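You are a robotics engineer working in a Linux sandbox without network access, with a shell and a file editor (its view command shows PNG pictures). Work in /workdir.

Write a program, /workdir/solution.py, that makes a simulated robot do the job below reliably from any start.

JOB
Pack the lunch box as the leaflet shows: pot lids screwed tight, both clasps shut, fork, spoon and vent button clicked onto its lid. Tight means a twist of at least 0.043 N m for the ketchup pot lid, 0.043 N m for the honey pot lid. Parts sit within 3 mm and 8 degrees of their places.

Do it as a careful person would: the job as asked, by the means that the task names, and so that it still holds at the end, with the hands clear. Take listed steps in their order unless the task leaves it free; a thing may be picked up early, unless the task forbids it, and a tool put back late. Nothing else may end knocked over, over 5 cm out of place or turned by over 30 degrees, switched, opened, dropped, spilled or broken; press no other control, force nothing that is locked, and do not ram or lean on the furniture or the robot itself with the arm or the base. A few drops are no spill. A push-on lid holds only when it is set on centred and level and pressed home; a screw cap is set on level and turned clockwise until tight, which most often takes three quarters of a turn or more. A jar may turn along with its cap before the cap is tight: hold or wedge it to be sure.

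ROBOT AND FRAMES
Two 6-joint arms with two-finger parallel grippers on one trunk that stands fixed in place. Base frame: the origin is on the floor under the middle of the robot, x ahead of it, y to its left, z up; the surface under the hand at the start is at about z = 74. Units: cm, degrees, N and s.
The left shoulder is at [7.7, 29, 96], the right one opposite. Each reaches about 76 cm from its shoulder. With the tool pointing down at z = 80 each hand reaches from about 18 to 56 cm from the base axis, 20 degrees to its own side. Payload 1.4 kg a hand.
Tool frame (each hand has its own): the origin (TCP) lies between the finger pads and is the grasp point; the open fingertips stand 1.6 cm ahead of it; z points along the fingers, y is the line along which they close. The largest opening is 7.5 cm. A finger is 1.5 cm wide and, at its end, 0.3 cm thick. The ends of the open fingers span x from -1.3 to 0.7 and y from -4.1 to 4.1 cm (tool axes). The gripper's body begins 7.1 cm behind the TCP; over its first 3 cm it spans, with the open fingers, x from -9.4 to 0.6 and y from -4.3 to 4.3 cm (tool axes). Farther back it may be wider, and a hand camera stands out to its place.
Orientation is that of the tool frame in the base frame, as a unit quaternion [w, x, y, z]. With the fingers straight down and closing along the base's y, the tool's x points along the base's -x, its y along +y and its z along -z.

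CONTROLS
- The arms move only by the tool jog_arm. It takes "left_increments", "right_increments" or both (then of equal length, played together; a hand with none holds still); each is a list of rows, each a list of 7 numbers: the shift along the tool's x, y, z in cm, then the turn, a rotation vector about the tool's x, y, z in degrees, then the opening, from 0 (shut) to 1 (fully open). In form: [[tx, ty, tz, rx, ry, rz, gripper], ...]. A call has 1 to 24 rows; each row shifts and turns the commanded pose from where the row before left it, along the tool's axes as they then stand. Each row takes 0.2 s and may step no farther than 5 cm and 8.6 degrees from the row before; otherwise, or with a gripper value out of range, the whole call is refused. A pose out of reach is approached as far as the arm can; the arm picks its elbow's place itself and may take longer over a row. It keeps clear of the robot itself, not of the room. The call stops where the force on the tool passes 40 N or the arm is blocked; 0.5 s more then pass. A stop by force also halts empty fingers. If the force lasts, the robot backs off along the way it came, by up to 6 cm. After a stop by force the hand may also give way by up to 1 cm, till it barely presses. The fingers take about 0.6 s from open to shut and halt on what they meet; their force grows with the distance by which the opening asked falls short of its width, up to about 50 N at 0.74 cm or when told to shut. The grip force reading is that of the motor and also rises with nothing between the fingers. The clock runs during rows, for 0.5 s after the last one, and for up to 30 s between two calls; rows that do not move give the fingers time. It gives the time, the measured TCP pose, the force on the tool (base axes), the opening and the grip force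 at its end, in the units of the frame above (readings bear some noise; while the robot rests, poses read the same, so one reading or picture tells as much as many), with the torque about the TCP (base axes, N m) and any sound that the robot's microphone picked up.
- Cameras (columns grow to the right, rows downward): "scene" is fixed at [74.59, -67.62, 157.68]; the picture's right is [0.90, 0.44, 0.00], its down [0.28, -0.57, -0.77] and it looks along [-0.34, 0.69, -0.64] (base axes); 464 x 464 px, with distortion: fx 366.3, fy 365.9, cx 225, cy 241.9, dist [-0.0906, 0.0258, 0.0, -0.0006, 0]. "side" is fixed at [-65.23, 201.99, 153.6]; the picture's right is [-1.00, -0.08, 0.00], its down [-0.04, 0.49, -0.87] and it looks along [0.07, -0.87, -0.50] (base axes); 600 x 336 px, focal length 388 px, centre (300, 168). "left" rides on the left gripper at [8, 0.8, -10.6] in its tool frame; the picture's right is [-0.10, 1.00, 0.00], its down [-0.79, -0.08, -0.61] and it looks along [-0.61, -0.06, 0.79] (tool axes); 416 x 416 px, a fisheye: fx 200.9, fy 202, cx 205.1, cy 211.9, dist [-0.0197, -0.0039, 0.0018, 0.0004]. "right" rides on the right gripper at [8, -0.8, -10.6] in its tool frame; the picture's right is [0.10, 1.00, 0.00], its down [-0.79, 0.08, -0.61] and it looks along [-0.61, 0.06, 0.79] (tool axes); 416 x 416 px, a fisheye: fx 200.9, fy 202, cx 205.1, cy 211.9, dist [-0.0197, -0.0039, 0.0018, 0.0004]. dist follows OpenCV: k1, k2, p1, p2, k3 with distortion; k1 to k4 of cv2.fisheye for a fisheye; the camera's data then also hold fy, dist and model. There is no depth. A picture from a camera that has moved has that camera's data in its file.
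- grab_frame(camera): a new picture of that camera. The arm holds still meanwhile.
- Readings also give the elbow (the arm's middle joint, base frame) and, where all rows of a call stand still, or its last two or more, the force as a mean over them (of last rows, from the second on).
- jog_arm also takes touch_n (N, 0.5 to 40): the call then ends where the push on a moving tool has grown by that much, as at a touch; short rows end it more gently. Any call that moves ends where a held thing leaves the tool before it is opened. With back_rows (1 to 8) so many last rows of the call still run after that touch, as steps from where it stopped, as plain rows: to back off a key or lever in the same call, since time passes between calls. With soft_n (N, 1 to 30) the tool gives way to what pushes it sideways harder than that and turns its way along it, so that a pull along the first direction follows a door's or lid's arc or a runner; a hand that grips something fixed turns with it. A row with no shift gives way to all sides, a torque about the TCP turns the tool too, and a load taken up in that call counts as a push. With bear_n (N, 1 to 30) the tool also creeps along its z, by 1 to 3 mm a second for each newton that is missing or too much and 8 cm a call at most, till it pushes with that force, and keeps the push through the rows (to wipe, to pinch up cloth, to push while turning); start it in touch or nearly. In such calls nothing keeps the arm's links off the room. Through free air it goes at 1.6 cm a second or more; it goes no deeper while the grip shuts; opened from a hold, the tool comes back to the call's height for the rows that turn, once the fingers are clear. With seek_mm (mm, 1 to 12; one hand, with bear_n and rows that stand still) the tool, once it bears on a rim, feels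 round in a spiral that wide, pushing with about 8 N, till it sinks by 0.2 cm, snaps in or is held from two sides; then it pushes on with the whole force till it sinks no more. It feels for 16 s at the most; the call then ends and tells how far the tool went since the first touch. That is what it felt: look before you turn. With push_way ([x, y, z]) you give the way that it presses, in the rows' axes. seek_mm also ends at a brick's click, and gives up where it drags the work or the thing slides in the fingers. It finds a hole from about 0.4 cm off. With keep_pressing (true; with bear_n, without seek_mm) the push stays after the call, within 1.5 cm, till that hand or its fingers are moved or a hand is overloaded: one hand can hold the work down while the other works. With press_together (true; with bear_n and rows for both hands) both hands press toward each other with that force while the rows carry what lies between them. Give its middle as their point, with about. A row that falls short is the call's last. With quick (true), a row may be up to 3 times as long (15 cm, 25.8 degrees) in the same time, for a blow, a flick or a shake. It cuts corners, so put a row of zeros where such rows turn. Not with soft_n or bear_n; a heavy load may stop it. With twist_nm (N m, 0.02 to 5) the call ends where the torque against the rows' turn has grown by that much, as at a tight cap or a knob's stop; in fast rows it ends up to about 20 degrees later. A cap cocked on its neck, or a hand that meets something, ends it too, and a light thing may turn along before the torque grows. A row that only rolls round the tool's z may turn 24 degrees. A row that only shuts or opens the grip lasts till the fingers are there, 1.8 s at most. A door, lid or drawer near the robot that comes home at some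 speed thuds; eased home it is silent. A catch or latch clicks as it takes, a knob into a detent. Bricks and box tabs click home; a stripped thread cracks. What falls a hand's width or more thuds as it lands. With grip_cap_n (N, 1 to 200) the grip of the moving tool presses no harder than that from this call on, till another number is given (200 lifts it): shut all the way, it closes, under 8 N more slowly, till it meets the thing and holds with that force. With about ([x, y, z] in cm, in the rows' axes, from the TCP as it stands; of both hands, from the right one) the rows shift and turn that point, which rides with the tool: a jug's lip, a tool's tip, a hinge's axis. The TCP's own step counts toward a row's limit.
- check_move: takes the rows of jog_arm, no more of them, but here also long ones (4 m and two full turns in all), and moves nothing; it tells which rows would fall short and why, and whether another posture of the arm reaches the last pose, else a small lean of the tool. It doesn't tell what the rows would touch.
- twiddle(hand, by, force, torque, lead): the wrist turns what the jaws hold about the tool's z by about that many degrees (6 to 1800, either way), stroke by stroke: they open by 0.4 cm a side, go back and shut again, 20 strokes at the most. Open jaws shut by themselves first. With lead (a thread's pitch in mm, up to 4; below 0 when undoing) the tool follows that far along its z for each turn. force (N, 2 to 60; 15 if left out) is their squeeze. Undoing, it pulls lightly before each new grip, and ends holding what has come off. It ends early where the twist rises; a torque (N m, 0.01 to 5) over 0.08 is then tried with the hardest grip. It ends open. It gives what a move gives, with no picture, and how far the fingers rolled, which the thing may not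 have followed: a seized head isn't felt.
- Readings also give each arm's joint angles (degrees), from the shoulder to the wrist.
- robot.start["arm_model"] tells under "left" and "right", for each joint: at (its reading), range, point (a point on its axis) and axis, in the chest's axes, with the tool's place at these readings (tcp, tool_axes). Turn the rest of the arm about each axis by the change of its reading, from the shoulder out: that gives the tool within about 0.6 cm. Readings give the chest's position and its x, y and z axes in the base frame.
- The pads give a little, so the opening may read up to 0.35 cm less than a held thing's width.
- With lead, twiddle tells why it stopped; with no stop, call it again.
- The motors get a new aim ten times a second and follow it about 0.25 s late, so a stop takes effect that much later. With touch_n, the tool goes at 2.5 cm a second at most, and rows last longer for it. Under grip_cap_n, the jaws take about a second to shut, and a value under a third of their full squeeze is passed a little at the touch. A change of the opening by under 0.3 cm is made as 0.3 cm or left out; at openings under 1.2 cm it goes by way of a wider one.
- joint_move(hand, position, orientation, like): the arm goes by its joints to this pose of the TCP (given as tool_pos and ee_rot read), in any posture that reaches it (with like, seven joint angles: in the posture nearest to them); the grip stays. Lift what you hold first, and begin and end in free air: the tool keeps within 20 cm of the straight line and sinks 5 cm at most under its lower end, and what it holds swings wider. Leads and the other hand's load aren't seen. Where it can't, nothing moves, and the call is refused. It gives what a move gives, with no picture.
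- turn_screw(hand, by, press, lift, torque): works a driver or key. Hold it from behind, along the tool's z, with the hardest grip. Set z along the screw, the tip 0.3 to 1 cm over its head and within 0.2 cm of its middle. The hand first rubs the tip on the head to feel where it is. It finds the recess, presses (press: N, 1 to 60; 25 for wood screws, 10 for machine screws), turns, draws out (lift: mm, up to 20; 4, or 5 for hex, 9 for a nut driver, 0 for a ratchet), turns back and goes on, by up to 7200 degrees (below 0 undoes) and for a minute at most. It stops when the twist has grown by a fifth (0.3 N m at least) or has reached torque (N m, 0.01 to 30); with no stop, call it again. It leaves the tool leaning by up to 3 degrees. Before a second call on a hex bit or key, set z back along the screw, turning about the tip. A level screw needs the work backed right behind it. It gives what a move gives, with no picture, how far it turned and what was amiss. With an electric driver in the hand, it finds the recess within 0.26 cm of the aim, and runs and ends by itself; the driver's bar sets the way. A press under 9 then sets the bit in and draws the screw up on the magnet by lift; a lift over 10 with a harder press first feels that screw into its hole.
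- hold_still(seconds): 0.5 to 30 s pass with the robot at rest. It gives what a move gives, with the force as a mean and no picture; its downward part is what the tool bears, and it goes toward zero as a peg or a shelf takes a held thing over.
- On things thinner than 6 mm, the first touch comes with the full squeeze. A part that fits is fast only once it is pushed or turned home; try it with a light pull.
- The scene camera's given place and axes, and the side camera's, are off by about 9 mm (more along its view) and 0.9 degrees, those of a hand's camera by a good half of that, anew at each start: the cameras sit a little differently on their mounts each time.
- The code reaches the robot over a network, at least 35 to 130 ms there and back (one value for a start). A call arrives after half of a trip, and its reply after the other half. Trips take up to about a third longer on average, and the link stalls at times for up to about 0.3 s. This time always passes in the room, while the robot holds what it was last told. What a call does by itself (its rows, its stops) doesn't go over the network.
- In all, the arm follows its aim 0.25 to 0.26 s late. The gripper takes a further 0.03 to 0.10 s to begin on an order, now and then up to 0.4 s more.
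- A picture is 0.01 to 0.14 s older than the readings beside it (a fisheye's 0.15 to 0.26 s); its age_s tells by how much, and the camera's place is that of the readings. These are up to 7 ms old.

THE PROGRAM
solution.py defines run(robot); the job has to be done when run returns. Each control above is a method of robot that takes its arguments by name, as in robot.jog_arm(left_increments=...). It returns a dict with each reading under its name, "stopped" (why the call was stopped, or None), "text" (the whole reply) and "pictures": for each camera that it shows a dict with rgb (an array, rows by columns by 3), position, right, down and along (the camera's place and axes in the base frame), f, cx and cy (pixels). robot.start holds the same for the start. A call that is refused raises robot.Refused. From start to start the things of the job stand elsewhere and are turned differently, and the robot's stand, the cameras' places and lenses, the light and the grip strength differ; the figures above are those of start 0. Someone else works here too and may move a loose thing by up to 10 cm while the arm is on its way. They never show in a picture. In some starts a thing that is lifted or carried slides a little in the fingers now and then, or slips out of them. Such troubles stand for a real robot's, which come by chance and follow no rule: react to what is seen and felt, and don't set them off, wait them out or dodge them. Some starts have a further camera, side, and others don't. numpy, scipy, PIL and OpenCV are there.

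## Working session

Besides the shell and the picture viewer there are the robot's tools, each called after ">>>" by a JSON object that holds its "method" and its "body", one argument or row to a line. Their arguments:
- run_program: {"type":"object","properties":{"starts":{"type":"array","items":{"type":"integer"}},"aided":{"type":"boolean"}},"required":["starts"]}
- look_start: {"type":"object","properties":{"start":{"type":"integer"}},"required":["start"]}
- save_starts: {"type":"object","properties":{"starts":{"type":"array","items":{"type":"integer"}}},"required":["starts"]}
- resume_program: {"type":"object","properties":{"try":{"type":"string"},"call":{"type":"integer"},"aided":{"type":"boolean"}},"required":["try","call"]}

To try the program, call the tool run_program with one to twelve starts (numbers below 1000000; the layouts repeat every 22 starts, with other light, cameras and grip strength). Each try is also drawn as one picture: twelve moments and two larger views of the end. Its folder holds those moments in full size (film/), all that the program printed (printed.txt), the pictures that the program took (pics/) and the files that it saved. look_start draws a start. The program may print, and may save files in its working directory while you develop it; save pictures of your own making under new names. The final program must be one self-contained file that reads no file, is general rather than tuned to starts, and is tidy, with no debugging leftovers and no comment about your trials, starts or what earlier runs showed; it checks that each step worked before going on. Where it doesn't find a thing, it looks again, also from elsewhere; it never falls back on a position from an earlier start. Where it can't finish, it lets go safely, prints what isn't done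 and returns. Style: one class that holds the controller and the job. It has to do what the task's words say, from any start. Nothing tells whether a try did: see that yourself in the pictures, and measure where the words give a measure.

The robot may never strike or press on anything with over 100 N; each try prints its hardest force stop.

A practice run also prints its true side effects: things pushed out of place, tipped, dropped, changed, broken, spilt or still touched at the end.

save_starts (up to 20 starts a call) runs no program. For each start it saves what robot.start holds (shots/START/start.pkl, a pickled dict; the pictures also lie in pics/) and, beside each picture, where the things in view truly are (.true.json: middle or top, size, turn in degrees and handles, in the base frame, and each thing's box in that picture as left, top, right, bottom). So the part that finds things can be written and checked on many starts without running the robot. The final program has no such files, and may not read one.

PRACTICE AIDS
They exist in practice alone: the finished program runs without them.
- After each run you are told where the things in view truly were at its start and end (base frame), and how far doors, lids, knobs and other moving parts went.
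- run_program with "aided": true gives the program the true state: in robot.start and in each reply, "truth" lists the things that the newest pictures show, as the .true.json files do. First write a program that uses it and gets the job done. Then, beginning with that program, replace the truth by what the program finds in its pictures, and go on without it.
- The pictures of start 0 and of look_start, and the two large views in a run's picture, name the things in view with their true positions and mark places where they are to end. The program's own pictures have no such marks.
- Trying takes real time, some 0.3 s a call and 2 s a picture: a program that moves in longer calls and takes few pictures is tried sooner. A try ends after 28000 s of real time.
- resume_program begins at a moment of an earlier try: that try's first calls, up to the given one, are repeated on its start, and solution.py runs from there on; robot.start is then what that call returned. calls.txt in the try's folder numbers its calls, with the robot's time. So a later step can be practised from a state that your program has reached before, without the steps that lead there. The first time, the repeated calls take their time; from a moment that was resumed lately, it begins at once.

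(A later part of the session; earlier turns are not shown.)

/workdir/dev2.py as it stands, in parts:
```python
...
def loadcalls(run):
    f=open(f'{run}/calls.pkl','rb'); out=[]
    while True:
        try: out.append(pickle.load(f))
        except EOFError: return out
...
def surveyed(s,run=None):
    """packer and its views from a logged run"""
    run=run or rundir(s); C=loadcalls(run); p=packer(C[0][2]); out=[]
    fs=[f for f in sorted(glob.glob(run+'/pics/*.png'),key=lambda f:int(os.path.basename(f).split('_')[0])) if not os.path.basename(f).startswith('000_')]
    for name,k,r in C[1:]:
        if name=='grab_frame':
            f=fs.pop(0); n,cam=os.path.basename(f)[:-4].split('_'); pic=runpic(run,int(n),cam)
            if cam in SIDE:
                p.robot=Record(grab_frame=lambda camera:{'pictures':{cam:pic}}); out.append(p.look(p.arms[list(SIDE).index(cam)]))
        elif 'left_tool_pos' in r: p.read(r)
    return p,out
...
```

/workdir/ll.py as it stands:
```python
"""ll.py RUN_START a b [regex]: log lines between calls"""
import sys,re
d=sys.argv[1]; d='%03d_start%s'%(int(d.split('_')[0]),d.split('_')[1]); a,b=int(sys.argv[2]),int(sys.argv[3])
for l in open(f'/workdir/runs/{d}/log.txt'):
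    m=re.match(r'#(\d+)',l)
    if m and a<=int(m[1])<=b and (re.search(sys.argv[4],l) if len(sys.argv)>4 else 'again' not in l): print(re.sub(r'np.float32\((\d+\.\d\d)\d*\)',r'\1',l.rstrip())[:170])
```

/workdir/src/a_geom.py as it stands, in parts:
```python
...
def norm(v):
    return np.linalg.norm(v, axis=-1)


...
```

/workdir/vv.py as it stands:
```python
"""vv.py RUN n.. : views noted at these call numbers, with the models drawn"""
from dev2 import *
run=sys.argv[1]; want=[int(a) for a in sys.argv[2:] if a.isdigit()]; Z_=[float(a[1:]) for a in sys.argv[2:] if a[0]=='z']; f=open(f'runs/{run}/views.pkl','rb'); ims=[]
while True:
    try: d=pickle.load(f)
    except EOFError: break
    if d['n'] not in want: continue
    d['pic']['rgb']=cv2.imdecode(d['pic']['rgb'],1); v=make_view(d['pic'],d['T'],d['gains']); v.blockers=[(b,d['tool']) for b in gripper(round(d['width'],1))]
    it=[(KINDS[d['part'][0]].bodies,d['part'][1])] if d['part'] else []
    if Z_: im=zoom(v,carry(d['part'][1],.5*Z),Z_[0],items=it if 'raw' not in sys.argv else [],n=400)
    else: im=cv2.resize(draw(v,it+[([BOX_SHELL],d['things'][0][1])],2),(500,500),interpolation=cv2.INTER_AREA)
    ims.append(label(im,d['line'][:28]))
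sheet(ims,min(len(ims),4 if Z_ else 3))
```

>>> {"method": "run_program", "body": {
  "starts": [64,65,66,67,68,69,70,71,72,73],
  "aided": true
}}

```text
start 64: the program ran to its end; ended at 1353 s after 911 calls; force stops 0; side effects: none; picture: runs/060_start64/film.png
truly, at the start (base frame, cm): lunch box middle [54.4, 1.8, 77.6], turned -105.0 degrees; divider middle [54.1, -21.2, 77.5], turned -90.0 degrees; divider middle [54.1, -25.6, 77.5], turned -90.0 degrees; ice pack middle [56.7, -36.8, 75.5], turned 166.0 degrees; egg bread finger middle [37.1, -26.3, 75.6], turned -87.0 degrees; egg bread finger middle [33.6, -37.9, 75.5], turned -147.0 degrees; pink snack cup middle [34.2, -9.3, 76.1], turned -90.0 degrees; purple snack cup middle [34.1, -18.1, 76.1], turned -90.0 degrees; cherry tomato middle [41.8, -19.3, 76.2], turned -90.0 degrees; round cheese middle [55.0, -15.5, 75.8], turned -13.0 degrees; ketchup pot middle [36.7, 15.9, 76.5], turned 177.0 degrees; honey pot middle [29.6, 15.5, 76.5], turned 35.0 degrees; lunch box lid middle [50.3, 27.6, 76.2], turned 0.0 degrees; ketchup pot lid middle [27.8, 3.1, 75.2], turned -17.0 degrees; honey pot lid middle [29.6, 40.2, 74.6], turned 104.0 degrees; lunch fork middle [41.6, 7.2, 75.3], turned -90.0 degrees
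truly, at the end (base frame, cm): lunch box middle [42.3, 0.9, 77.6], turned -65.0 degrees; divider middle [44.0, -2.6, 77.4], turned -65.0 degrees; divider middle [40.6, 4.4, 77.4], turned -65.0 degrees; egg bread finger middle [39.1, 8.0, 77.4], turned -65.0 degrees; egg bread finger middle [39.1, 7.9, 79.0], turned -65.0 degrees; pink snack cup middle [45.6, 2.3, 76.5], turned -22.0 degrees; purple snack cup middle [39.2, -0.6, 76.5], turned -80.0 degrees; ketchup pot middle [48.9, -4.7, 76.9], turned -145.0 degrees; honey pot middle [42.4, -7.6, 76.9], turned 153.0 degrees; lunch box lid middle [42.3, 0.9, 81.4], turned -65.0 degrees; ketchup pot lid middle [48.9, -4.7, 78.3], turned 84.0 degrees; honey pot lid middle [42.4, -7.6, 78.3], turned 177.0 degrees; lunch fork middle [46.3, 2.8, 81.6], turned -65.0 degrees; lunch spoon middle [38.4, -1.2, 81.5], turned -65.0 degrees; vent button middle [38.9, 8.2, 81.7], turned 95.0 degrees; left lunch box clasp middle [37.3, 11.9, 80.3], turned to -0.0 degrees (shut 0.0, open 100.0)
truly, parts that move: left lunch box clasp turns from 0 (shut) to 100 (open) degrees: -0 at the start, -0 to -0 on the way, -0 at the end
The lunch box is packed.

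start 65: the program ran to its end; ended at 1718 s after 1189 calls; force stops 0; side effects: none; picture: runs/060_start65/film.png
truly, at the start (base frame, cm): lunch box middle [50.9, 1.0, 77.6], turned 78.0 degrees; divider middle [48.5, -19.4, 77.5], turned -91.0 degrees; divider middle [48.5, -23.8, 77.5], turned -91.0 degrees; ice pack middle [48.2, -34.6, 75.5], turned -8.0 degrees; egg bread finger middle [26.8, -36.9, 75.3], turned 87.0 degrees; egg bread finger middle [38.2, -36.1, 75.6], turned 147.0 degrees; pink snack cup middle [28.7, -7.4, 76.1], turned -91.0 degrees; purple snack cup middle [22.0, -16.7, 75.8], turned 55.0 degrees; cherry tomato middle [36.3, -17.5, 76.2], turned -91.0 degrees; round cheese middle [42.5, 17.7, 75.8], turned 4.0 degrees; ketchup pot middle [31.6, -23.7, 76.5], turned 140.0 degrees; honey pot middle [28.5, 8.6, 76.5], turned -5.0 degrees; lunch box lid middle [51.7, 35.5, 76.0], turned 87.0 degrees; ketchup pot lid middle [29.1, 1.8, 75.4], turned -9.0 degrees; honey pot lid middle [24.9, 38.3, 75.1], turned 79.0 degrees; lunch fork middle [36.1, 9.0, 75.3], turned -91.0 degrees
truly, at the end (base frame, cm): lunch box middle [40.6, 1.0, 77.6], turned 91.0 degrees; divider middle [40.5, 4.8, 77.4], turned -89.0 degrees; divider middle [40.7, -2.9, 77.4], turned -89.0 degrees; pink snack cup middle [36.9, 1.0, 76.5], turned -85.0 degrees; round cheese middle [44.4, 1.0, 76.6], turned -103.0 degrees; honey pot middle [44.0, 8.8, 76.9], turned -120.0 degrees; lunch box lid middle [40.5, 1.0, 81.4], turned 91.0 degrees; honey pot lid middle [44.0, 8.8, 78.3], turned -170.0 degrees; lunch fork middle [36.1, 0.9, 81.6], turned 91.0 degrees; lunch spoon middle [44.9, 1.1, 81.6], turned 91.0 degrees; vent button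 middle [40.6, -7.0, 81.7], turned 179.0 degrees; red napkin middle [45.6, -52.2, 75.6], its own corners [[41.7, -55.0, 74.1], [36.1, -48.5, 74.1], [43.7, -42.6, 75.0], [56.6, -61.2, 74.1]], 27% lying open; right lunch box clasp middle [40.4, 13.1, 80.3], turned to -0.0 degrees (shut 0.0, open 100.0); left lunch box clasp middle [40.8, -11.1, 80.3], turned to -0.0 degrees (shut 0.0, open 100.0); divider stand middle [48.5, -21.6, 75.7], turned -91.0 degrees; egg carrier middle [47.5, 62.5, 77.0], turned -90.0 degrees
truly, parts that move: right lunch box clasp turns from 0 (shut) to 100 (open) degrees: -0 at the start, -0 to -0 on the way, -0 at the end; left lunch box clasp turns from 0 (shut) to 100 (open) degrees: -0 at the start, -0 to -0 on the way, -0 at the end
Trying again: the box lid has slipped out of the fingers.
Trying again: the fork does not go into its place.
The lunch box is packed.

start 66: the program ran to its end; ended at 1380 s after 943 calls; force stops 0; side effects: none; picture: runs/060_start66/film.png
truly, at the start (base frame, cm): lunch box middle [50.6, 1.6, 77.6], turned -96.0 degrees; divider middle [51.0, -15.3, 77.5], turned -88.0 degrees; divider middle [51.2, -19.7, 77.5], turned -88.0 degrees; ice pack middle [48.3, -29.3, 75.5], turned -177.0 degrees; egg bread finger middle [58.5, -28.2, 75.6], turned -102.0 degrees; egg bread finger middle [41.5, -28.1, 75.6], turned 163.0 degrees; pink snack cup middle [30.5, 4.2, 76.1], turned -113.0 degrees; purple snack cup middle [28.2, -10.7, 76.1], turned 140.0 degrees; cherry tomato middle [38.7, -13.9, 76.2], turned -88.0 degrees; round cheese middle [53.8, 19.0, 75.8], turned -90.0 degrees; ketchup pot middle [38.6, 21.8, 76.5], turned 92.0 degrees; honey pot middle [25.4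, 36.5, 76.5], turned 170.0 degrees; lunch box lid middle [45.6, 33.3, 76.2], turned 2.0 degrees; ketchup pot lid middle [23.7, 29.4, 75.2], turned -61.0 degrees; honey pot lid middle [26.3, 45.4, 74.6], turned 23.0 degrees; lunch fork middle [37.5, 12.6, 75.3], turned -88.0 degrees
truly, at the end (base frame, cm): lunch box middle [39.8, 1.2, 77.6], turned -68.0 degrees; divider middle [41.4, -2.4, 77.4], turned -68.0 degrees; divider middle [38.3, 4.7, 77.4], turned -68.0 degrees; ice pack middle [36.9, 8.4, 75.9], turned -67.0 degrees; round cheese middle [36.4, 0.0, 76.6], turned -114.0 degrees; ketchup pot middle [46.1, -4.7, 76.9], turned -147.0 degrees; honey pot middle [39.5, -7.4, 76.9], turned -168.0 degrees; lunch box lid middle [39.8, 1.3, 81.4], turned -68.0 degrees; honey pot lid middle [39.5, -7.4, 78.3], turned 97.0 degrees; lunch fork middle [43.9, 2.9, 81.6], turned -67.0 degrees; lunch spoon middle [35.7, -0.4, 81.6], turned -68.0 degrees; vent button middle [36.8, 8.7, 81.7], turned -1.0 degrees; left lunch box clasp middle [35.3, 12.4, 80.3], turned to -0.0 degrees (shut 0.0, open 100.0); red napkin middle [45.6, -47.2, 75.6], its own corners [[41.7, -50.0, 74.1], [36.1, -43.5, 74.1], [43.7, -37.6, 75.0], [56.6, -56.2, 74.1]], 27% lying open; egg bread half middle [28.0, -66.5, 74.8], turned -86.0 degrees; egg bread half middle [36.8, -66.5, 74.8], turned -93.0 degrees
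truly, parts that move: left lunch box clasp turns from 0 (shut) to 100 (open) degrees: 100 at the start, -0 to 100 on the way, -0 at the end; right lunch box clasp turns from 0 (shut) to 100 (open) degrees: 7.5 at the start, -0 to 7.5 on the way, -0 at the end
The lunch box is packed.

start 67: the program ran to its end; ended at 1305 s after 840 calls; force stops 0; side effects: none; picture: runs/060_start67/film.png
truly, at the start (base frame, cm): lunch box middle [55.4, -9.6, 77.6], turned -88.0 degrees; divider middle [56.4, -29.9, 77.5], turned -88.0 degrees; divider middle [56.5, -34.3, 77.5], turned -88.0 degrees; ice pack middle [63.1, -41.8, 75.5], turned -71.0 degrees; egg bread finger middle [32.4, -47.2, 75.5], turned 125.0 degrees; egg bread finger middle [42.4, -44.8, 75.6], turned -12.0 degrees; pink snack cup middle [30.3, -35.1, 75.9], turned -157.0 degrees; purple snack cup middle [38.6, -35.1, 76.1], turned 89.0 degrees; cherry tomato middle [44.1, -28.4, 76.2], turned -88.0 degrees; round cheese middle [35.6, -11.8, 75.8], turned -177.0 degrees; ketchup pot middle [31.6, -1.3, 76.5], turned -97.0 degrees; honey pot middle [35.0, 5.3, 76.5], turned -88.0 degrees; lunch box lid middle [52.8, 24.6, 76.1], turned 4.0 degrees; ketchup pot lid middle [31.2, 13.7, 75.4], turned 167.0 degrees; honey pot lid middle [30.1, 19.9, 75.4], turned 0.0 degrees; lunch fork middle [43.0, -2.0, 75.3], turned -88.0 degrees
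truly, at the end (base frame, cm): lunch box middle [42.5, -7.4, 77.6], turned -104.0 degrees; divider middle [43.4, -3.6, 77.4], turned -104.0 degrees; divider middle [41.4, -11.1, 77.4], turned -104.0 degrees; egg bread finger middle [44.3, 0.2, 77.4], turned 76.0 degrees; round cheese middle [38.8, -6.4, 76.6], turned -130.0 degrees; ketchup pot middle [44.0, -15.8, 76.9], turned -35.0 degrees; honey pot middle [37.0, -14.0, 76.9], turned -64.0 degrees; lunch box lid middle [42.4, -7.4, 81.4], turned -104.0 degrees; ketchup pot lid middle [44.0, -15.8, 78.3], turned -72.0 degrees; honey pot lid middle [37.0, -14.0, 78.3], turned 169.0 degrees; lunch fork middle [46.7, -8.5, 81.6], turned -104.0 degrees; lunch spoon middle [38.2, -6.3, 81.6], turned -104.0 degrees; vent button middle [44.4, 0.3, 81.7], turned 28.0 degrees; right lunch box clasp middle [39.5, -19.2, 80.3], turned to -0.0 degrees (shut 0.0, open 100.0); egg carrier middle [52.5, 52.5, 77.0], turned -90.0 degrees; divider stand middle [56.5, -32.1, 75.7], turned -88.0 degrees
truly, parts that move: right lunch box clasp turns from 0 (shut) to 100 (open) degrees: -0 at the start, -0 to -0 on the way, -0 at the end
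The lunch box is packed.

start 68: the program ran to its end; ended at 1585 s after 1012 calls; force stops 0; side effects: none; picture: runs/060_start68/film.png
truly, at the start (base frame, cm): lunch box middle [59.4, -14.5, 77.6], turned -90.0 degrees; divider middle [59.7, -34.8, 77.5], turned -90.0 degrees; divider middle [59.7, -39.2, 77.5], turned -90.0 degrees; ice pack middle [67.8, -45.4, 75.5], turned 77.0 degrees; egg bread finger middle [42.7, -39.8, 75.6], turned -87.0 degrees; egg bread finger middle [38.1, -49.5, 75.6], turned -82.0 degrees; pink snack cup middle [38.4, -23.5, 76.1], turned 117.0 degrees; purple snack cup middle [33.4, -31.4, 75.9], turned -177.0 degrees; cherry tomato middle [47.4, -32.9, 76.2], turned -90.0 degrees; round cheese middle [52.8, -29.6, 75.8], turned -98.0 degrees; ketchup pot middle [37.6, 15.7, 76.5], turned 65.0 degrees; honey pot middle [34.7, 0.1, 76.5], turned -83.0 degrees; lunch box lid middle [56.6, 16.8, 76.2], turned 83.0 degrees; ketchup pot lid middle [41.7, 7.4, 75.4], turned 59.0 degrees; honey pot lid middle [36.0, 23.8, 75.0], turned -148.0 degrees; lunch fork middle [47.2, -6.4, 75.3], turned -90.0 degrees
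truly, at the end (base frame, cm): lunch box middle [44.9, -12.6, 77.6], turned -88.0 degrees; divider middle [44.6, -8.8, 77.4], turned -88.0 degrees; divider middle [44.9, -16.6, 77.4], turned -88.0 degrees; ice pack middle [44.5, -4.9, 75.9], turned 92.0 degrees; egg bread finger middle [44.6, -4.7, 79.0], turned -87.0 degrees; egg bread finger middle [44.4, -4.9, 77.4], turned -87.0 degrees; pink snack cup middle [48.3, -12.5, 76.5], turned 109.0 degrees; purple snack cup middle [41.3, -12.7, 76.5], turned -173.0 degrees; cherry tomato middle [48.4, -12.5, 77.0], turned 10.0 degrees; round cheese middle [41.2, -12.6, 76.6], turned -52.0 degrees; ketchup pot middle [48.8, -20.3, 76.9], turned -120.0 degrees; lunch box lid middle [44.8, -12.6, 81.4], turned -88.0 degrees; lunch fork middle [49.2, -12.4, 81.6], turned -87.0 degrees; lunch spoon middle [40.4, -12.7, 81.6], turned -87.0 degrees; vent button middle [44.5, -4.6, 81.7], turned -130.0 degrees; right lunch box clasp middle [45.4, -24.7, 80.3], turned to -0.0 degrees (shut 0.0, open 100.0)
truly, parts that move: right lunch box clasp turns from 0 (shut) to 100 (open) degrees: -0 at the start, -0 to -0 on the way, -0 at the end
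Trying again: the fingers do not get down beside the vent button.
The lunch box is packed.

start 69: the program ran to its end; ended at 1316 s after 836 calls; force stops 0; side effects: none; picture: runs/060_start69/film.png
truly, at the start (base frame, cm): lunch box middle [48.5, -9.0, 77.6], turned -90.0 degrees; divider middle [49.0, -29.3, 77.5], turned -90.0 degrees; divider middle [49.0, -33.7, 77.5], turned -90.0 degrees; ice pack middle [55.9, -47.4, 75.2], turned 128.0 degrees; egg bread finger middle [35.4, -47.2, 75.3], turned -95.0 degrees; egg bread finger middle [34.4, -40.9, 75.6], turned -95.0 degrees; pink snack cup middle [24.9, -16.5, 76.1], turned -144.0 degrees; purple snack cup middle [29.3, -31.8, 76.1], turned -139.0 degrees; cherry tomato middle [36.7, -27.5, 76.2], turned -90.0 degrees; round cheese middle [22.5, -2.5, 75.5], turned -86.0 degrees; ketchup pot middle [26.6, -24.2, 76.5], turned 91.0 degrees; honey pot middle [25.7, 8.2, 76.5], turned 161.0 degrees; lunch box lid middle [45.6, 29.4, 76.1], turned -76.0 degrees; ketchup pot lid middle [54.2, 11.2, 75.4], turned -70.0 degrees; honey pot lid middle [24.4, 19.1, 75.4], turned -51.0 degrees; lunch fork middle [36.3, -1.0, 75.3], turned -90.0 degrees
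truly, at the end (base frame, cm): lunch box middle [40.1, -9.0, 77.6], turned -69.0 degrees; divider middle [38.8, -5.4, 77.4], turned -69.0 degrees; divider middle [41.5, -12.7, 77.4], turned -69.0 degrees; egg bread finger middle [37.4, -1.8, 77.4], turned -68.0 degrees; honey pot middle [39.5, -17.6, 76.9], turned 169.0 degrees; lunch box lid middle [40.1, -9.0, 81.4], turned -69.0 degrees; ketchup pot lid middle [46.3, -15.0, 78.3], turned 93.0 degrees; lunch fork middle [44.2, -7.4, 81.6], turned -68.0 degrees; lunch spoon middle [36.0, -10.7, 81.6], turned -68.0 degrees; vent button middle [37.2, -1.6, 81.7], turned -7.0 degrees; right lunch box clasp middle [44.5, -20.3, 80.3], turned to -0.0 degrees (shut 0.0, open 100.0); divider stand middle [49.0, -31.4, 75.7], turned -91.0 degrees; egg carrier middle [47.5, 52.5, 77.0], turned -90.0 degrees; red napkin middle [45.6, -62.2, 75.6], its own corners [[41.7, -65.0, 74.1], [36.1, -58.5, 74.1], [43.7, -52.6, 75.0], [56.6, -71.2, 74.1]], 27% lying open; lunch box board middle [40.5, -9.0, 74.4], turned -90.0 degrees; left lunch box clasp middle [35.8, 2.3, 80.3], turned to -0.0 degrees (shut 0.0, open 100.0)
truly, parts that move: right lunch box clasp turns from 0 (shut) to 100 (open) degrees: -0 at the start, -0 to -0 on the way, -0 at the end; left lunch box clasp turns from 0 (shut) to 100 (open) degrees: -0 at the start, -0 to -0 on the way, -0 at the end
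Trying again: the spoon is not where it was.
The lunch box is packed.

start 70: the program ran to its end; ended at 1583 s after 979 calls; force stops 0; side effects: none; picture: runs/060_start70/film.png
truly, at the start (base frame, cm): lunch box middle [53.7, 3.6, 77.6], turned -89.0 degrees; divider middle [54.5, -16.7, 77.5], turned -89.0 degrees; divider middle [54.5, -21.1, 77.5], turned -89.0 degrees; ice pack middle [58.4, -30.2, 75.5], turned 101.0 degrees; egg bread finger middle [37.6, -22.2, 75.6], turned -86.0 degrees; egg bread finger middle [29.8, -34.1, 75.4], turned -142.0 degrees; pink snack cup middle [28.3, -6.1, 76.0], turned 71.0 degrees; purple snack cup middle [41.1, -31.2, 76.1], turned -176.0 degrees; cherry tomato middle [42.1, -15.1, 76.2], turned -89.0 degrees; round cheese middle [30.2, 5.5, 75.8], turned -7.0 degrees; ketchup pot middle [35.5, 16.1, 76.5], turned -75.0 degrees; honey pot middle [26.5, 15.3, 76.1], turned -35.0 degrees; lunch box lid middle [52.7, 30.3, 76.2], turned -88.0 degrees; ketchup pot lid middle [34.3, 22.6, 75.4], turned 161.0 degrees; honey pot lid middle [27.2, 37.8, 75.1], turned 3.0 degrees; lunch fork middle [41.3, 11.4, 75.3], turned -89.0 degrees
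truly, at the end (base frame, cm): lunch box middle [41.6, 1.2, 77.6], turned -76.0 degrees; divider middle [42.5, -2.7, 77.4], turned -76.0 degrees; divider middle [40.7, 4.9, 77.4], turned -77.0 degrees; egg bread finger middle [39.6, 8.9, 77.4], turned -74.0 degrees; purple snack cup middle [38.2, 0.3, 76.5], turned -161.0 degrees; ketchup pot middle [47.0, -5.5, 76.9], turned -89.0 degrees; lunch box lid middle [41.6, 1.2, 81.4], turned -76.0 degrees; ketchup pot lid middle [47.0, -5.5, 78.3], turned -166.0 degrees; honey pot lid middle [40.0, -7.3, 78.3], turned 58.0 degrees; lunch fork middle [45.8, 2.3, 81.6], turned -76.0 degrees; lunch spoon middle [37.3, 0.1, 81.6], turned -76.0 degrees; vent button middle [39.6, 9.0, 81.7], turned 19.0 degrees; left lunch box clasp middle [38.7, 12.9, 80.3], turned to -0.0 degrees (shut 0.0, open 100.0); red napkin middle [50.6, -52.2, 75.6], its own corners [[46.7, -55.0, 74.1], [41.1, -48.5, 74.1], [48.7, -42.6, 75.0], [61.6, -61.2, 74.1]], 27% lying open; right lunch box clasp middle [44.5, -10.6, 80.3], turned to -0.0 degrees (shut 0.0, open 100.0); divider stand middle [54.5, -18.3, 75.7], turned -90.0 degrees
truly, parts that move: left lunch box clasp turns from 0 (shut) to 100 (open) degrees: -0 at the start, -0 to -0 on the way, -0 at the end; right lunch box clasp turns from 0 (shut) to 100 (open) degrees: -0 at the start, -0 to -0 on the way, -0 at the end
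Trying again: the ketchup pot is not where it was.
Trying again: the ice pack has slipped out of the fingers.
Trying again: the box lid has slipped out of the fingers.
May not sit exactly in place: ice pack
The lunch box is packed.

start 71: the program ran to its end; ended at 1604 s after 1021 calls; force stops 0; side effects: none; picture: runs/060_start71/film.png
truly, at the start (base frame, cm): lunch box middle [52.4, -17.1, 77.6], turned 85.0 degrees; divider middle [49.0, -34.3, 77.5], turned -90.0 degrees; divider middle [49.0, -38.7, 77.5], turned -90.0 degrees; ice pack middle [44.8, -48.9, 75.5], turned 162.0 degrees; egg bread finger middle [32.0, -39.5, 75.6], turned -87.0 degrees; egg bread finger middle [28.6, -51.2, 75.5], turned -161.0 degrees; pink snack cup middle [29.0, -22.5, 76.1], turned -90.0 degrees; purple snack cup middle [24.2, -31.8, 76.1], turned -73.0 degrees; cherry tomato middle [36.7, -32.5, 76.2], turned -90.0 degrees; round cheese middle [39.8, 3.5, 75.8], turned -15.0 degrees; ketchup pot middle [28.2, -11.1, 76.5], turned -169.0 degrees; honey pot middle [24.8, 3.0, 76.5], turned 144.0 degrees; lunch box lid middle [45.0, 14.5, 76.2], turned 0.0 degrees; ketchup pot lid middle [25.3, 10.6, 75.4], turned 135.0 degrees; honey pot lid middle [22.6, 23.2, 75.0], turned -172.0 degrees; lunch fork middle [36.3, -6.0, 75.3], turned -90.0 degrees
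truly, at the end (base frame, cm): lunch box middle [41.6, -12.8, 77.6], turned 113.0 degrees; divider middle [43.1, -16.4, 77.4], turned -67.0 degrees; divider middle [40.0, -9.3, 77.4], turned -67.0 degrees; ice pack middle [44.5, -20.1, 75.9], turned -68.0 degrees; egg bread finger middle [44.7, -20.1, 77.4], turned -65.0 degrees; egg bread finger middle [44.7, -20.1, 79.0], turned -67.0 degrees; pink snack cup middle [38.3, -14.3, 76.5], turned -79.0 degrees; purple snack cup middle [45.1, -11.5, 76.5], turned -48.0 degrees; cherry tomato middle [38.5, -14.3, 77.0], turned -64.0 degrees; round cheese middle [45.1, -11.5, 76.6], turned -96.0 degrees; ketchup pot middle [35.2, -7.0, 76.9], turned 27.0 degrees; honey pot middle [41.9, -4.2, 76.9], turned -95.0 degrees; lunch box lid middle [41.5, -12.9, 81.4], turned 113.0 degrees; ketchup pot lid middle [35.2, -7.0, 78.3], turned 33.0 degrees; honey pot lid middle [41.9, -4.2, 78.3], turned -137.0 degrees; lunch fork middle [37.5, -14.5, 81.6], turned 113.0 degrees
Trying again: the honey pot lid is out of reach.
Trying again: the honey pot lid is not where it was.
Trying again: the fingers do not get down beside the vent button.
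Trying again: the fingers do not get down beside the vent button.
The lunch box is packed.

start 72: the program ran to its end; ended at 1459 s after 958 calls; force stops 0; side effects: none; picture: runs/060_start72/film.png
truly, at the start (base frame, cm): lunch box middle [54.5, -3.9, 77.6], turned -89.0 degrees; divider middle [55.4, -24.2, 77.5], turned -89.0 degrees; divider middle [55.5, -28.6, 77.5], turned -89.0 degrees; ice pack middle [58.8, -40.1, 75.5], turned -105.0 degrees; egg bread finger middle [38.5, -29.8, 75.6], turned -86.0 degrees; egg bread finger middle [38.9, -40.2, 75.6], turned -90.0 degrees; pink snack cup middle [30.4, -11.3, 76.1], turned -154.0 degrees; purple snack cup middle [35.4, -21.6, 76.1], turned -89.0 degrees; cherry tomato middle [43.1, -22.7, 76.2], turned -89.0 degrees; round cheese middle [27.4, -24.7, 75.0], turned 15.0 degrees; ketchup pot middle [36.5, 3.4, 76.5], turned -143.0 degrees; honey pot middle [31.5, 13.9, 76.5], turned -88.0 degrees; lunch box lid middle [55.9, 32.7, 76.0], turned 108.0 degrees; ketchup pot lid middle [30.8, 19.8, 75.4], turned 179.0 degrees; honey pot lid middle [28.3, 26.6, 75.2], turned -177.0 degrees; lunch fork middle [42.2, 3.8, 75.3], turned -89.0 degrees
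truly, at the end (base frame, cm): lunch box middle [40.9, 0.9, 77.6], turned -81.0 degrees; divider middle [41.4, -2.9, 77.4], turned -81.0 degrees; divider middle [40.3, 4.8, 77.4], turned -81.0 degrees; ice pack middle [39.7, 8.7, 75.9], turned -81.0 degrees; egg bread finger middle [39.5, 8.6, 77.4], turned -81.0 degrees; egg bread finger middle [39.6, 8.5, 79.0], turned -80.0 degrees; pink snack cup middle [44.4, 1.5, 76.5], turned -24.0 degrees; purple snack cup middle [37.3, 0.4, 76.5], turned -90.0 degrees; ketchup pot middle [45.7, -6.1, 76.9], turned -14.0 degrees; honey pot middle [38.6, -7.3, 76.9], turned -6.0 degrees; lunch box lid middle [40.8, 0.9, 81.4], turned -81.0 degrees; ketchup pot lid middle [45.7, -6.1, 78.3], turned -4.0 degrees; honey pot lid middle [38.6, -7.3, 78.3], turned -82.0 degrees; lunch fork middle [45.2, 1.6, 81.6], turned -81.0 degrees; lunch spoon middle [36.5, 0.2, 81.6], turned -81.0 degrees; vent button middle [39.5, 8.8, 81.7], turned 68.0 degrees
truly, parts that move: left lunch box clasp turns from 0 (shut) to 100 (open) degrees: 100 at the start, -0 to 100 on the way, -0 at the end; right lunch box clasp turns from 0 (shut) to 100 (open) degrees: 8.6 at the start, 0 to 8.6 on the way, 0 at the end
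The lunch box is packed.

start 73: the program ran to its end; ended at 1354 s after 924 calls; force stops 0; side effects: none; picture: runs/060_start73/film.png
truly, at the start (base frame, cm): lunch box middle [55.0, -6.3, 77.6], turned 84.0 degrees; divider middle [54.1, -29.4, 77.5], turned -90.0 degrees; divider middle [54.1, -33.8, 77.5], turned -90.0 degrees; ice pack middle [57.9, -40.8, 75.5], turned -69.0 degrees; egg bread finger middle [33.8, -36.4, 75.6], turned 80.0 degrees; egg bread finger middle [34.6, -46.4, 75.5], turned -67.0 degrees; pink snack cup middle [30.7, -18.0, 76.1], turned 105.0 degrees; purple snack cup middle [34.1, -26.5, 76.1], turned -90.0 degrees; cherry tomato middle [41.8, -27.7, 76.2], turned -90.0 degrees; round cheese middle [33.9, -9.2, 75.8], turned -90.0 degrees; ketchup pot middle [25.8, 25.9, 75.7], turned -45.0 degrees; honey pot middle [33.3, 6.3, 76.5], turned -90.0 degrees; lunch box lid middle [58.4, 21.4, 76.1], turned -2.0 degrees; ketchup pot lid middle [36.8, 30.3, 74.6], turned -177.0 degrees; honey pot lid middle [36.3, 21.5, 75.4], turned 30.0 degrees; lunch fork middle [41.2, -1.2, 75.3], turned -90.0 degrees
truly, at the end (base frame, cm): lunch box middle [41.1, -7.0, 77.6], turned 114.0 degrees; divider middle [39.6, -3.4, 77.4], turned -66.0 degrees; divider middle [42.7, -10.5, 77.4], turned -66.0 degrees; ice pack middle [44.5, -14.0, 75.9], turned -66.0 degrees; egg bread finger middle [44.4, -14.2, 77.4], turned 116.0 degrees; egg bread finger middle [44.4, -14.1, 79.0], turned -66.0 degrees; pink snack cup middle [37.9, -8.5, 76.5], turned 97.0 degrees; purple snack cup middle [44.4, -5.5, 76.5], turned -80.0 degrees; round cheese middle [44.6, -5.3, 76.6], turned -69.0 degrees; ketchup pot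 middle [34.7, -1.4, 76.9], turned 168.0 degrees; honey pot middle [41.2, 1.7, 76.9], turned -1.0 degrees; lunch box lid middle [41.0, -6.9, 81.4], turned 114.0 degrees; ketchup pot lid middle [34.7, -1.4, 78.3], turned 55.0 degrees; honey pot lid middle [41.2, 1.7, 78.3], turned 81.0 degrees; lunch fork middle [37.0, -8.7, 81.6], turned 114.0 degrees; lunch spoon middle [45.1, -5.1, 81.6], turned 114.0 degrees
The lunch box is packed.
```

```bash
cd /workdir; cat t_end.py | head -40; python3 t_end.py 060 2>/dev/null | cut -c1-220; python3 t_fin.py 060 2>/dev/null | cut -c1-220 | head -40
```

```text
"""END estimates against truth, by kind"""
import sys,glob,re,numpy as np
from solution import STEPS
out={}
for r in sys.argv[1:]:
  if not r.isdigit(): continue
  for d in sorted(glob.glob(f'/workdir/runs/{int(r):03d}_start*')):
    for l in open(d+'/log.txt'):
        m=re.match(r'#(\d+) END (.*?) ([\d.]+) \[(.*?)\](.*)',l)
        if not m: continue
        e=np.array(m[4].split(),float); tr=[np.array(t.split(),float) for t in re.findall(r'\[(.*?)\]',m[5])]
        if not tr: continue
        st=[s for s in STEPS if s.name==m[2]]
        t=max(tr,key=lambda t:t[2]+.01*t[0]); s=min(st,key=lambda s:np.linalg.norm(s.place[:3,3]-t[:3])); o=t[:3]-s.place[:3,3]
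        out.setdefault(m[2],[]).append((d.split('start')[1]+'#'+m[1],e,o,t))
for k,v in out.items():
    T=np.array([x[2] for x in v]); E=np.array([x[1][:3] for x in v])-T
    print('%-15s n=%d true mean %s sd %s max %.2f | est err mean %s sd %s'%(k,len(v),T.mean(0).round(2),T.std(0).round(2),np.hypot(*T[:,:2].T).max(),E.mean(0).round(2),E.std(0).round(2)))
    if 'v' in sys.argv:
      for n,e,o,t in v:
        if np.hypot(*o[:2])>.2 or np.hypot(*(e[:2]-o[:2]))>.2 or t[4]>2 or abs(o[2])>.15: print('     ',n,'est',e,'true',o.round(2),t[3:])
divider         n=20 true mean [ 0.   -0.02  0.  ] sd [0.06 0.07 0.  ] max 0.18 | est err mean [0.   0.01 0.  ] sd [0.05 0.07 0.14]
ice pack        n=9 true mean [-0.02 -0.04  0.  ] sd [0.05 0.1  0.  ] max 0.26 | est err mean [0.02 0.03 0.08] sd [0.03 0.07 0.05]
bread           n=21 true mean [-0.02 -0.03 -0.03] sd [0.12 0.08 0.01] max 0.27 | est err mean [0.02 0.04 0.09] sd [0.05 0.06 0.07]
purple cup      n=10 true mean [-0.03  0.02  0.  ] sd [0.07 0.05 0.  ] max 0.14 | est err mean [ 0.01 -0.01  0.07] sd [0.07 0.05 0.06]
pink cup        n=10 true mean [-0.03 -0.05  0.  ] sd [0.06 0.08 0.  ] max 0.20 | est err mean [0.04 0.03 0.09] sd [0.04 0.05 0.05]
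cheese          n=10 true mean [-0.06 -0.06  0.  ] sd [0.1  0.13 0.  ] max 0.32 | est err mean [0.01 0.03 0.08] sd [0.07 0.04 0.08]
tomato          n=10 true mean [ 0.   -0.04  0.  ] sd [0.07 0.04 0.  ] max 0.15 | est err mean [0.01 0.04 0.03] sd [0.05 0.03 0.06]
honey pot       n=10 true mean [-0.01 -0.06  0.  ] sd [0.07 0.09 0.  ] max 0.22 | est err mean [0.   0.03 0.04] sd [0.05 0.07 0.05]
ketchup pot     n=10 true mean [-0.01 -0.03  0.  ] sd [0.06 0.08 0.  ] max 0.16 | est err mean [0.01 0.02 0.1 ] sd [0.05 0.07 0.06]
honey pot lid   n=10 true mean [-0. -0.  0.] sd [0.07 0.07 0.  ] max 0.16 | est err mean [ 0.01 -0.01  0.11] sd [0.04 0.07 0.06]
ketchup pot lid n=10 true mean [-0.02 -0.01  0.  ] sd [0.06 0.06 0.  ] max 0.15 | est err mean [0.01 0.02 0.14] sd [0.04 0.05 0.03]
box lid         n=11 true mean [-0.03 -0.05  0.05] sd [0.08 0.15 0.  ] max 0.54 | est err mean [ 0.02  0.04 -0.04] sd [0.08 0.18 0.1 ]
fork            n=11 true mean [-0.03 -0.03 -0.05] sd [0.09 0.06 0.  ] max 0.26 | est err mean [0.03 0.02 0.09] sd [0.05 0.05 0.09]
vent button     n=3 true mean [ 0.02 -0.03 -0.05] sd [0.02 0.02 0.  ] max 0.05 | est err mean [0.02 0.02 0.07] sd [0.05 0.02 0.02]
spoon           n=5 true mean [ 0.    0.02 -0.05] sd [0.04 0.04 0.  ] max 0.08 | est err mean [-0.04 -0.02  0.05] sd [0.02 0.04 0.03]
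060_start64 n 912 t 1353 trbl 0 | The lunch box is packed. | vent ? ; spoon?
060_start65 n 1190 t 1718 trbl 2 | The lunch box is packed. | bread [-.2   .14 -.04] 1/0 ; bread [-.2   .14 -.06] -2/0 ; vent ? ; spoon?
060_start66 n 944 t 1380 trbl 0 | The lunch box is packed. | bread [ .22 -.07 -.04] 2/0
060_start67 n 841 t 1305 trbl 0 | The lunch box is packed. | cheese [-.08 -.23 -.  ] 0/0 ; vent ? ; spoon?
060_start68 n 1013 t 1584 trbl 1 | The lunch box is packed. | bread [ .09 -.23 -.04] 1/0 ; vent ?
060_start69 n 837 t 1315 trbl 1 | The lunch box is packed. | 
060_start70 n 980 t 1582 trbl 3 | The lunch box is packed. | ice pack [ .06 -.03  .  ] -4/180 ; vent ? ; spoon?
060_start71 n 1022 t 1603 trbl 4 | The lunch box is packed. | tomato [-.17 -.16  .  ] 0/0 ; vent ? ; spoon?
060_start72 n 959 t 1458 trbl 0 | The lunch box is packed. | 
060_start73 n 925 t 1353 trbl 0 | The lunch box is packed. | ice pack [ .02 -.26  .  ] 0/0 ; cheese [ .13 -.29 -.  ] 0/0 ; vent ?
```

```bash
cd /workdir && for s in 64 65 66 67 68 69 70 71 72 73; do echo "== $s $(tail -1 runs/060_start$s/log.txt)"; grep -E "TROUBLE|EXC" runs/060_start$s/log.txt | cut -c1-170; done; cat t_fin.py
```

```text
== 64 wall 1773 cpu 63 mem 270
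== 65 wall 2136 cpu 78 mem 270
#713 TROUBLE the box lid has slipped out of the fingers lose:950 < send:930 < go:995 < lift:1845 < fetch:1979
#1091 TROUBLE the fork does not go into its place insert:2133 < click:2191 < put:2011 < pack:1996 < attempt:2296
== 66 wall 1837 cpu 64 mem 270
== 67 wall 1690 cpu 68 mem 431
== 68 wall 1976 cpu 75 mem 423
#792 TROUBLE the fingers do not get down beside the vent button pick:1827 < fetch:1978 < put:2005 < pack:1996 < attempt:2296
== 69 wall 1708 cpu 75 mem 270
#67 TROUBLE the spoon is not where it was locate:1708 < approach:1804 < pick:1813 < set_aside:1878 < bring_box:1958
== 70 wall 1899 cpu 84 mem 269
#101 TROUBLE the ketchup pot is not where it was locate:1708 < approach:1804 < pick:1813 < set_aside:1878 < bring_box:1958
#305 TROUBLE the ice pack has slipped out of the fingers lose:950 < send:930 < go:995 < glide:1000 < travel:1686
#791 TROUBLE the box lid has slipped out of the fingers lose:950 < send:930 < go:995 < glide:1000 < travel:1686
== 71 wall 1975 cpu 79 mem 409
#531 TROUBLE the honey pot lid is out of reach allowed_plan:1789 < approach:1795 < pick:1813 < fetch:1978 < put:2005
#561 TROUBLE the honey pot lid is not where it was locate:1708 < approach:1804 < pick:1813 < fetch:1978 < put:2005
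#811 TROUBLE the fingers do not get down beside the vent button pick:1827 < fetch:1978 < put:2005 < pack:1996 < attempt:2296
#875 TROUBLE the fingers do not get down beside the vent button pick:1827 < fetch:1978 < put:2005 < pack:1996 < attempt:2296
== 72 wall 1911 cpu 65 mem 270
== 73 wall 1759 cpu 69 mem 423
"""t_fin.py RUNNOS: last known true place of every part in the box frame; flags > 0.22"""
from t_d1 import *
import re
for no in sys.argv[1:]:
  if not no.isdigit(): continue
  for d in sorted(glob.glob('runs/%03d_*'%int(no)),key=lambda d:int(d.split('start')[1])):
    C=loadcalls(d); last={}
    for i,(n,k,r) in enumerate(C):
        tr=r.get('truth') or []; b=[t for t in tr if t['name']=='lunch box']
        if not b: continue
        B=pose(np.subtract(b[0]['centre'],(0,0,2.8)),b[0]['yaw']*Z); now={}
        for t in tr:
            if 'centre' in t and 'yaw' in t: now.setdefault(TN.get(t['name'],t['name']),[]).append((i,carry(inv(B),t['centre']),wrapped(t['yaw']-b[0]['yaw']),t.get('tilt',0)))
            if len(v)>=len(last.get(k,[])[:2]): last[k]=v
    o=[]
    for s in STEPS:
        c=last.get(s.name); mid=s.place[:3,3]+KINDS[s.name].size[2]/2*Z
        if not c or (s.way=='click' and c[0][0]<len(C)-25): o.append(s.name[:5]+'?'); continue
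        i,p,yaw,tilt=min(c,key=lambda v:norm(v[1]-mid)); e=p-mid; per=KINDS[s.name].period
        ya=wrapped(yaw-(0 if s.place[0,0]<.5 else 0),per) if per else 0
        if norm(e[:2])>.22 or abs(e[2])>.22 or abs(ya)>4 or (tilt>3 and s.name!='tomato'): o.append('%s %s %d/%d'%(s.name,e.round(2),ya,tilt))
    L=open(d+'/log.txt').read()
    try: P=open(d+'/printed.txt').read().strip().split('\n')[-1][:50]
    except: P=''
    print(d[5:],'n',len(C),'t %d'%C[-1][2].get('clock',0),'trbl',L.count('TROUBLE'),'|',P,'|',' ; '.join(o[:6]).replace('0.','.'))
```

```bash
cd /workdir && python3 ll.py 60_70 285 420 "ice|!!|TROUBLE" | cut -c1-190 | head -50; python3 ll.py 60_70 775 795 | cut -c1-190; python3 ll.py 60_65 695 715 | cut -c1-190
```

```text
#296 SAVED ice pack
#296 PLAN ice pack right 1.77 21.00 1.50
#298 locate ice pack [0.01 .07 -.02 -.16 -.03 .19] 0.46 0.98 0.16
#305 !! [] stopped in row 23 (right hand): the held thing left the tool; the commanded pose is now the measured one
#305 TROUBLE the ice pack has slipped out of the fingers lose:950 < send:930 < go:995 < glide:1000 < travel:1686
#353 missing ice pack [39.2 7.96 82.5]
#776 stroke 690 [-.40 .07 -.46 -.96 1.18 -89.3] 4.21 [-6.04 1.86 16.7] 0.17
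#777 put [-.10 .13 .02 -.25 .31 -89.8] 48.30 0.76
#782 inspect ketchup pot lid [-.10 .02 .08 .30 -.57 -.54] 0.92 0.24 (0.64, 133.86)
#782 inspect ketchup pot lid [-.10 .02 .08 .30 -.57 -.54] 0.92 0.24 (0.94, 219.36)
#782 END ketchup pot lid 0.34 [-.09 .01 .08 .30 -.57 -.54] [7.71 3.64 2.90 -90.0 .00]
#782 SAVED box lid
#782 PLAN box lid left 0.66 7.00 1.50
#784 locate box lid [-.07 .02 -.03 -.06 -.28 .08] 0.28 0.98 0.28
#788 down [0.07 .06 .25 .23 -.44 .02]
#789 picked [0.02 .06 .24 .23 -.30 .02] 1.37 44.70
#791 !! [] stopped in row 5 (left hand): the held thing left the tool; the commanded pose is now the measured one
#791 TROUBLE the box lid has slipped out of the fingers lose:950 < send:930 < go:995 < glide:1000 < travel:1686
#697 back [0.01 -.01 .18 .15 -.06 59.8]
#699 stroke 540 [-.04 .16 -.15 -.09 .55 -59.1] 4.21 [2.72 -1.80 15.1] 0.15
#700 put [0.10 .08 .13 -.25 -.39 -59.8] 99.77 0.44
#705 inspect ketchup pot lid [0.02 .03 .11 -.77 -.51 -.07] 0.89 0.27 (0.99, 262.74)
#705 inspect ketchup pot lid [0.02 .03 .11 -.77 -.51 -.07] 0.89 0.27 (0.72, 153.80)
#705 END ketchup pot lid 0.20 [-.00 .05 .11 -.77 -.51 -.07] [7.87 3.66 2.90 177.0 .00]
#705 SAVED box lid
#705 PLAN box lid left 0.99 7.00 1.50
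#707 locate box lid [-.08 -.22 -.06 -.14 -.58 -.16] 2.54 0.95 0.26
#711 down [-.03 -.10 .18 -.04 -.36 -.06]
#712 picked [-.08 -.09 .28 -.06 -.13 -.09] 1.34 43.10
#713 !! [] stopped in row 4 (left hand): the held thing left the tool; the commanded pose is now the measured one
#713 TROUBLE the box lid has slipped out of the fingers lose:950 < send:930 < go:995 < lift:1845 < fetch:1979
```

```bash
cd /workdir && python3 t_end.py 060 v 2>/dev/null | grep -B1 "^  " | cut -c1-130; python3 ll.py 60_73 0 2000 "cheese|hangs|put " | awk '/PLAN cheese/{f=1} f' | head -16 | cut -c1-170
```

```text
ice pack        n=9 true mean [-0.02 -0.04  0.  ] sd [0.05 0.1  0.  ] max 0.26 | est err mean [0.02 0.03 0.08] sd [0.03 0.07 0.05]
      73#255 est [ 0.08 -0.15 -0.   -0.89  1.69 -0.03] true [ 0.02 -0.26  0.  ] [-180.    0.]
bread           n=21 true mean [-0.02 -0.03 -0.03] sd [0.12 0.08 0.01] max 0.27 | est err mean [0.02 0.04 0.09] sd [0.05 0.06 0.07
      65#266 est [-0.13  0.09  0.02  0.8  -1.37  1.52] true [-0.2   0.14 -0.02] [1. 0.]
      65#304 est [-0.19  0.11  0.03  0.62 -1.32 -2.13] true [-0.2   0.14 -0.04] [-2.  0.]
      66#301 est [ 0.19  0.01  0.08 -0.77 -0.23  2.2 ] true [ 0.22 -0.07 -0.02] [-177.    0.]
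      67#325 est [ 0.26  0.05  0.04 -0.27  0.3   1.47] true [ 0.26  0.08 -0.04] [-179.    0.]
--
pink cup        n=10 true mean [-0.03 -0.05  0.  ] sd [0.06 0.08 0.  ] max 0.20 | est err mean [0.04 0.03 0.09] sd [0.04 0.05 0.05
      68#422 est [ 0.03 -0.08  0.08  0.75 -0.59 -0.16] true [ 0.  -0.2  0. ] [-164.    0.]
cheese          n=10 true mean [-0.06 -0.06  0.  ] sd [0.1  0.13 0.  ] max 0.32 | est err mean [0.01 0.03 0.08] sd [0.07 0.04 0.08
      64#421 est [-0.08  0.14  0.15 -0.96 -0.72 -2.49] true [-0.17  0.15  0.  ] [76.  0.]
      65#462 est [-0.08 -0.21  0.06 -1.26 -1.55  0.64] true [-0.07 -0.2   0.  ] [166.   0.]
      66#441 est [-0.2  -0.06  0.2   0.51  0.45 -0.17] true [-0.2  -0.09  0.  ] [-46.   0.]
      73#460 est [ 0.09 -0.19  0.03  0.16  0.44  0.88] true [ 0.13 -0.29  0.  ] [177.   0.]
--
honey pot       n=10 true mean [-0.01 -0.06  0.  ] sd [0.07 0.09 0.  ] max 0.22 | est err mean [0.   0.03 0.04] sd [0.05 0.07 0.05
      68#519 est [ 0.   -0.05  0.01 -0.03  0.24 -1.27] true [-0.1 -0.2  0. ] [-48.   0.]
--
box lid         n=11 true mean [-0.03 -0.05  0.05] sd [0.08 0.15 0.  ] max 0.54 | est err mean [ 0.02  0.04 -0.04] sd [0.08 0.18 0
      68#734 est [ 0.01  0.06  0.24 -1.43  0.19  0.42] true [-0.22 -0.49  0.05] [-2.  2.]
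fork            n=11 true mean [-0.03 -0.03 -0.05] sd [0.09 0.06 0.  ] max 0.26 | est err mean [0.03 0.02 0.09] sd [0.05 0.05 0.09
      72#875 est [ 0.3  -0.07  0.01  0.56  0.12  0.04] true [ 0.23 -0.12 -0.05] [0. 0.]
#120 PLAN cheese right 0.15 0.00 1.50
#123 locate cheese [-.07 -.06 -.09 -.06 .08 .03] 0.02 0.99 0.22
#133 measure cheese [0.05 .01 .01 .13 .22 .05] 0.96 0.18
#140 locate cheese [0.04 -.02 -.17 -.62 .20 -.50] 0.02 0.97 0.15
#182 put [0.05 .04 .02 .30 .06 -.13] 98.31 1.50
#221 put [-.01 -.02 .02 .11 .06 -.06] 93.17 1.50
#250 hangs [0.02 -.03 .19 -.10 .06 -.02]
#250 put [0.02 -.03 1.19 -.10 .06 -.02] 107.78 0
#285 hangs [0.01 .03 -.05 -.49 .87 .01]
#285 put [0.01 -.03 .15 -.49 .87 .01] 71.63 0.51
#313 hangs [0.05 -.10 .06 -.50 .02 .04]
#324 hangs [0.01 .09 .02 -.11 .16 .01]
#334 hangs [0.04 -.02 .06 -.34 .14 .05]
#334 put [0.04 -.08 .26 -.34 .14 .05] 69.58 0.99
#359 hangs [-.00 .08 .32 -.63 -.69 -.13]
#366 hangs [-.02 .11 .23 -.55 -.62 -.05]
```

```bash
cd /workdir && python3 - <<'EOF'
from dev2 import *
def track(run,name,a,b,th=.3):
    last=None
    for n,(nm,k,r) in enumerate(loadcalls('runs/'+run)):
        if not a<=n<=b: continue
        for t in r.get('truth') or []:
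            if t['name']==name and (last is None or norm(np.subtract(t['centre'],last))>th): last=t['centre']; print(run,n,name,last,t['yaw'],t['tilt'])
track('060_start70','ice pack',296,980)
track('060_start70','lunch box lid',780,860,1)
track('060_start65','lunch box lid',700,790,1)
for run,a,b in (('060_start70',789,792),('060_start65',712,714)):
    C=loadcalls('runs/'+run)
    for n in range(a,b+1):
        nm,k,r=C[n]; print(run,n,nm,r.get('left_tool_pos'),r.get('left_width'),r.get('left_grasp_force'),r.get('left_wrist_force'))
EOF
grep -n "ice pack" runs/060_start70/log.txt | cut -c1-170 | tail -12; python3 vv.py 060_start70 298 $(grep "inspect ice" runs/060_start70/log.txt | sed 's/^#\([0-9]*\).*/\1/' | uniq | head -2) z18 raw 2>/dev/null
```

```text
060_start70 296 ice pack [58.4, -30.2, 75.5] 101.0 0
060_start70 304 ice pack [58.3, -30.2, 79.2] 101.0 0
060_start70 305 ice pack [39.6, 8.6, 75.9] -80.0 180
060_start70 780 lunch box lid [52.7, 30.3, 76.2] -88.0 0
060_start70 790 lunch box lid [52.4, 30.3, 79.6] -88.0 1
060_start70 791 lunch box lid [51.8, 30.2, 76.2] -88.0 0
060_start70 847 lunch box lid [51.4, 30.2, 79.6] -88.0 1
060_start70 848 lunch box lid [30.5, -1.2, 83.6] -76.0 1
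060_start70 850 lunch box lid [41.2, 1.2, 83.4] -77.0 1
060_start70 854 lunch box lid [41.6, 0.9, 82.1] -76.0 1
060_start65 700 lunch box lid [51.7, 35.5, 76.0] 87.0 3
060_start65 770 lunch box lid [51.1, 35.5, 79.6] 87.0 4
060_start65 771 lunch box lid [29.4, 1.1, 83.7] 91.0 1
060_start65 773 lunch box lid [40.5, 1.2, 83.5] 91.0 1
060_start65 777 lunch box lid [40.7, 0.9, 82.3] 91.0 0
060_start70 789 jog_arm [52.58, 30.8, 77.77] 1.37 44.7 [-4.4, 0.7, -0.4]
060_start70 790 jog_arm [52.22, 30.77, 81.23] 1.37 45.3 [-1.5, 0.6, -3.3]
060_start70 791 jog_arm [50.37, 28.2, 85.46] 0.0 18.5 [-1.2, 0.8, 0.5]
060_start70 792 jog_arm [50.37, 28.23, 85.47] 0.61 0.2 [-0.4, -0.2, -0.5]
060_start65 712 jog_arm [51.58, 35.61, 77.79] 1.34 43.1 [-4.5, -0.4, -0.6]
060_start65 713 jog_arm [51.69, 35.65, 82.22] 0.0 17.9 [0.1, 0.6, -0.2]
060_start65 714 jog_arm [51.69, 35.66, 82.23] 0.6 0.0 [0.3, 0.3, -0.6]
5:#65 found ice pack [57.1 -31.1 74.8] 0.99
95:#296 SAVED ice pack
96:#296 PLAN ice pack right 1.77 21.00 1.50
97:#298 locate ice pack [0.01 .07 -.02 -.16 -.03 .19] 0.46 0.98 0.16
101:#305 TROUBLE the ice pack has slipped out of the fingers lose:950 < send:930 < go:995 < glide:1000 < travel:1686
102:#353 missing ice pack [39.2 7.96 82.5]
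```

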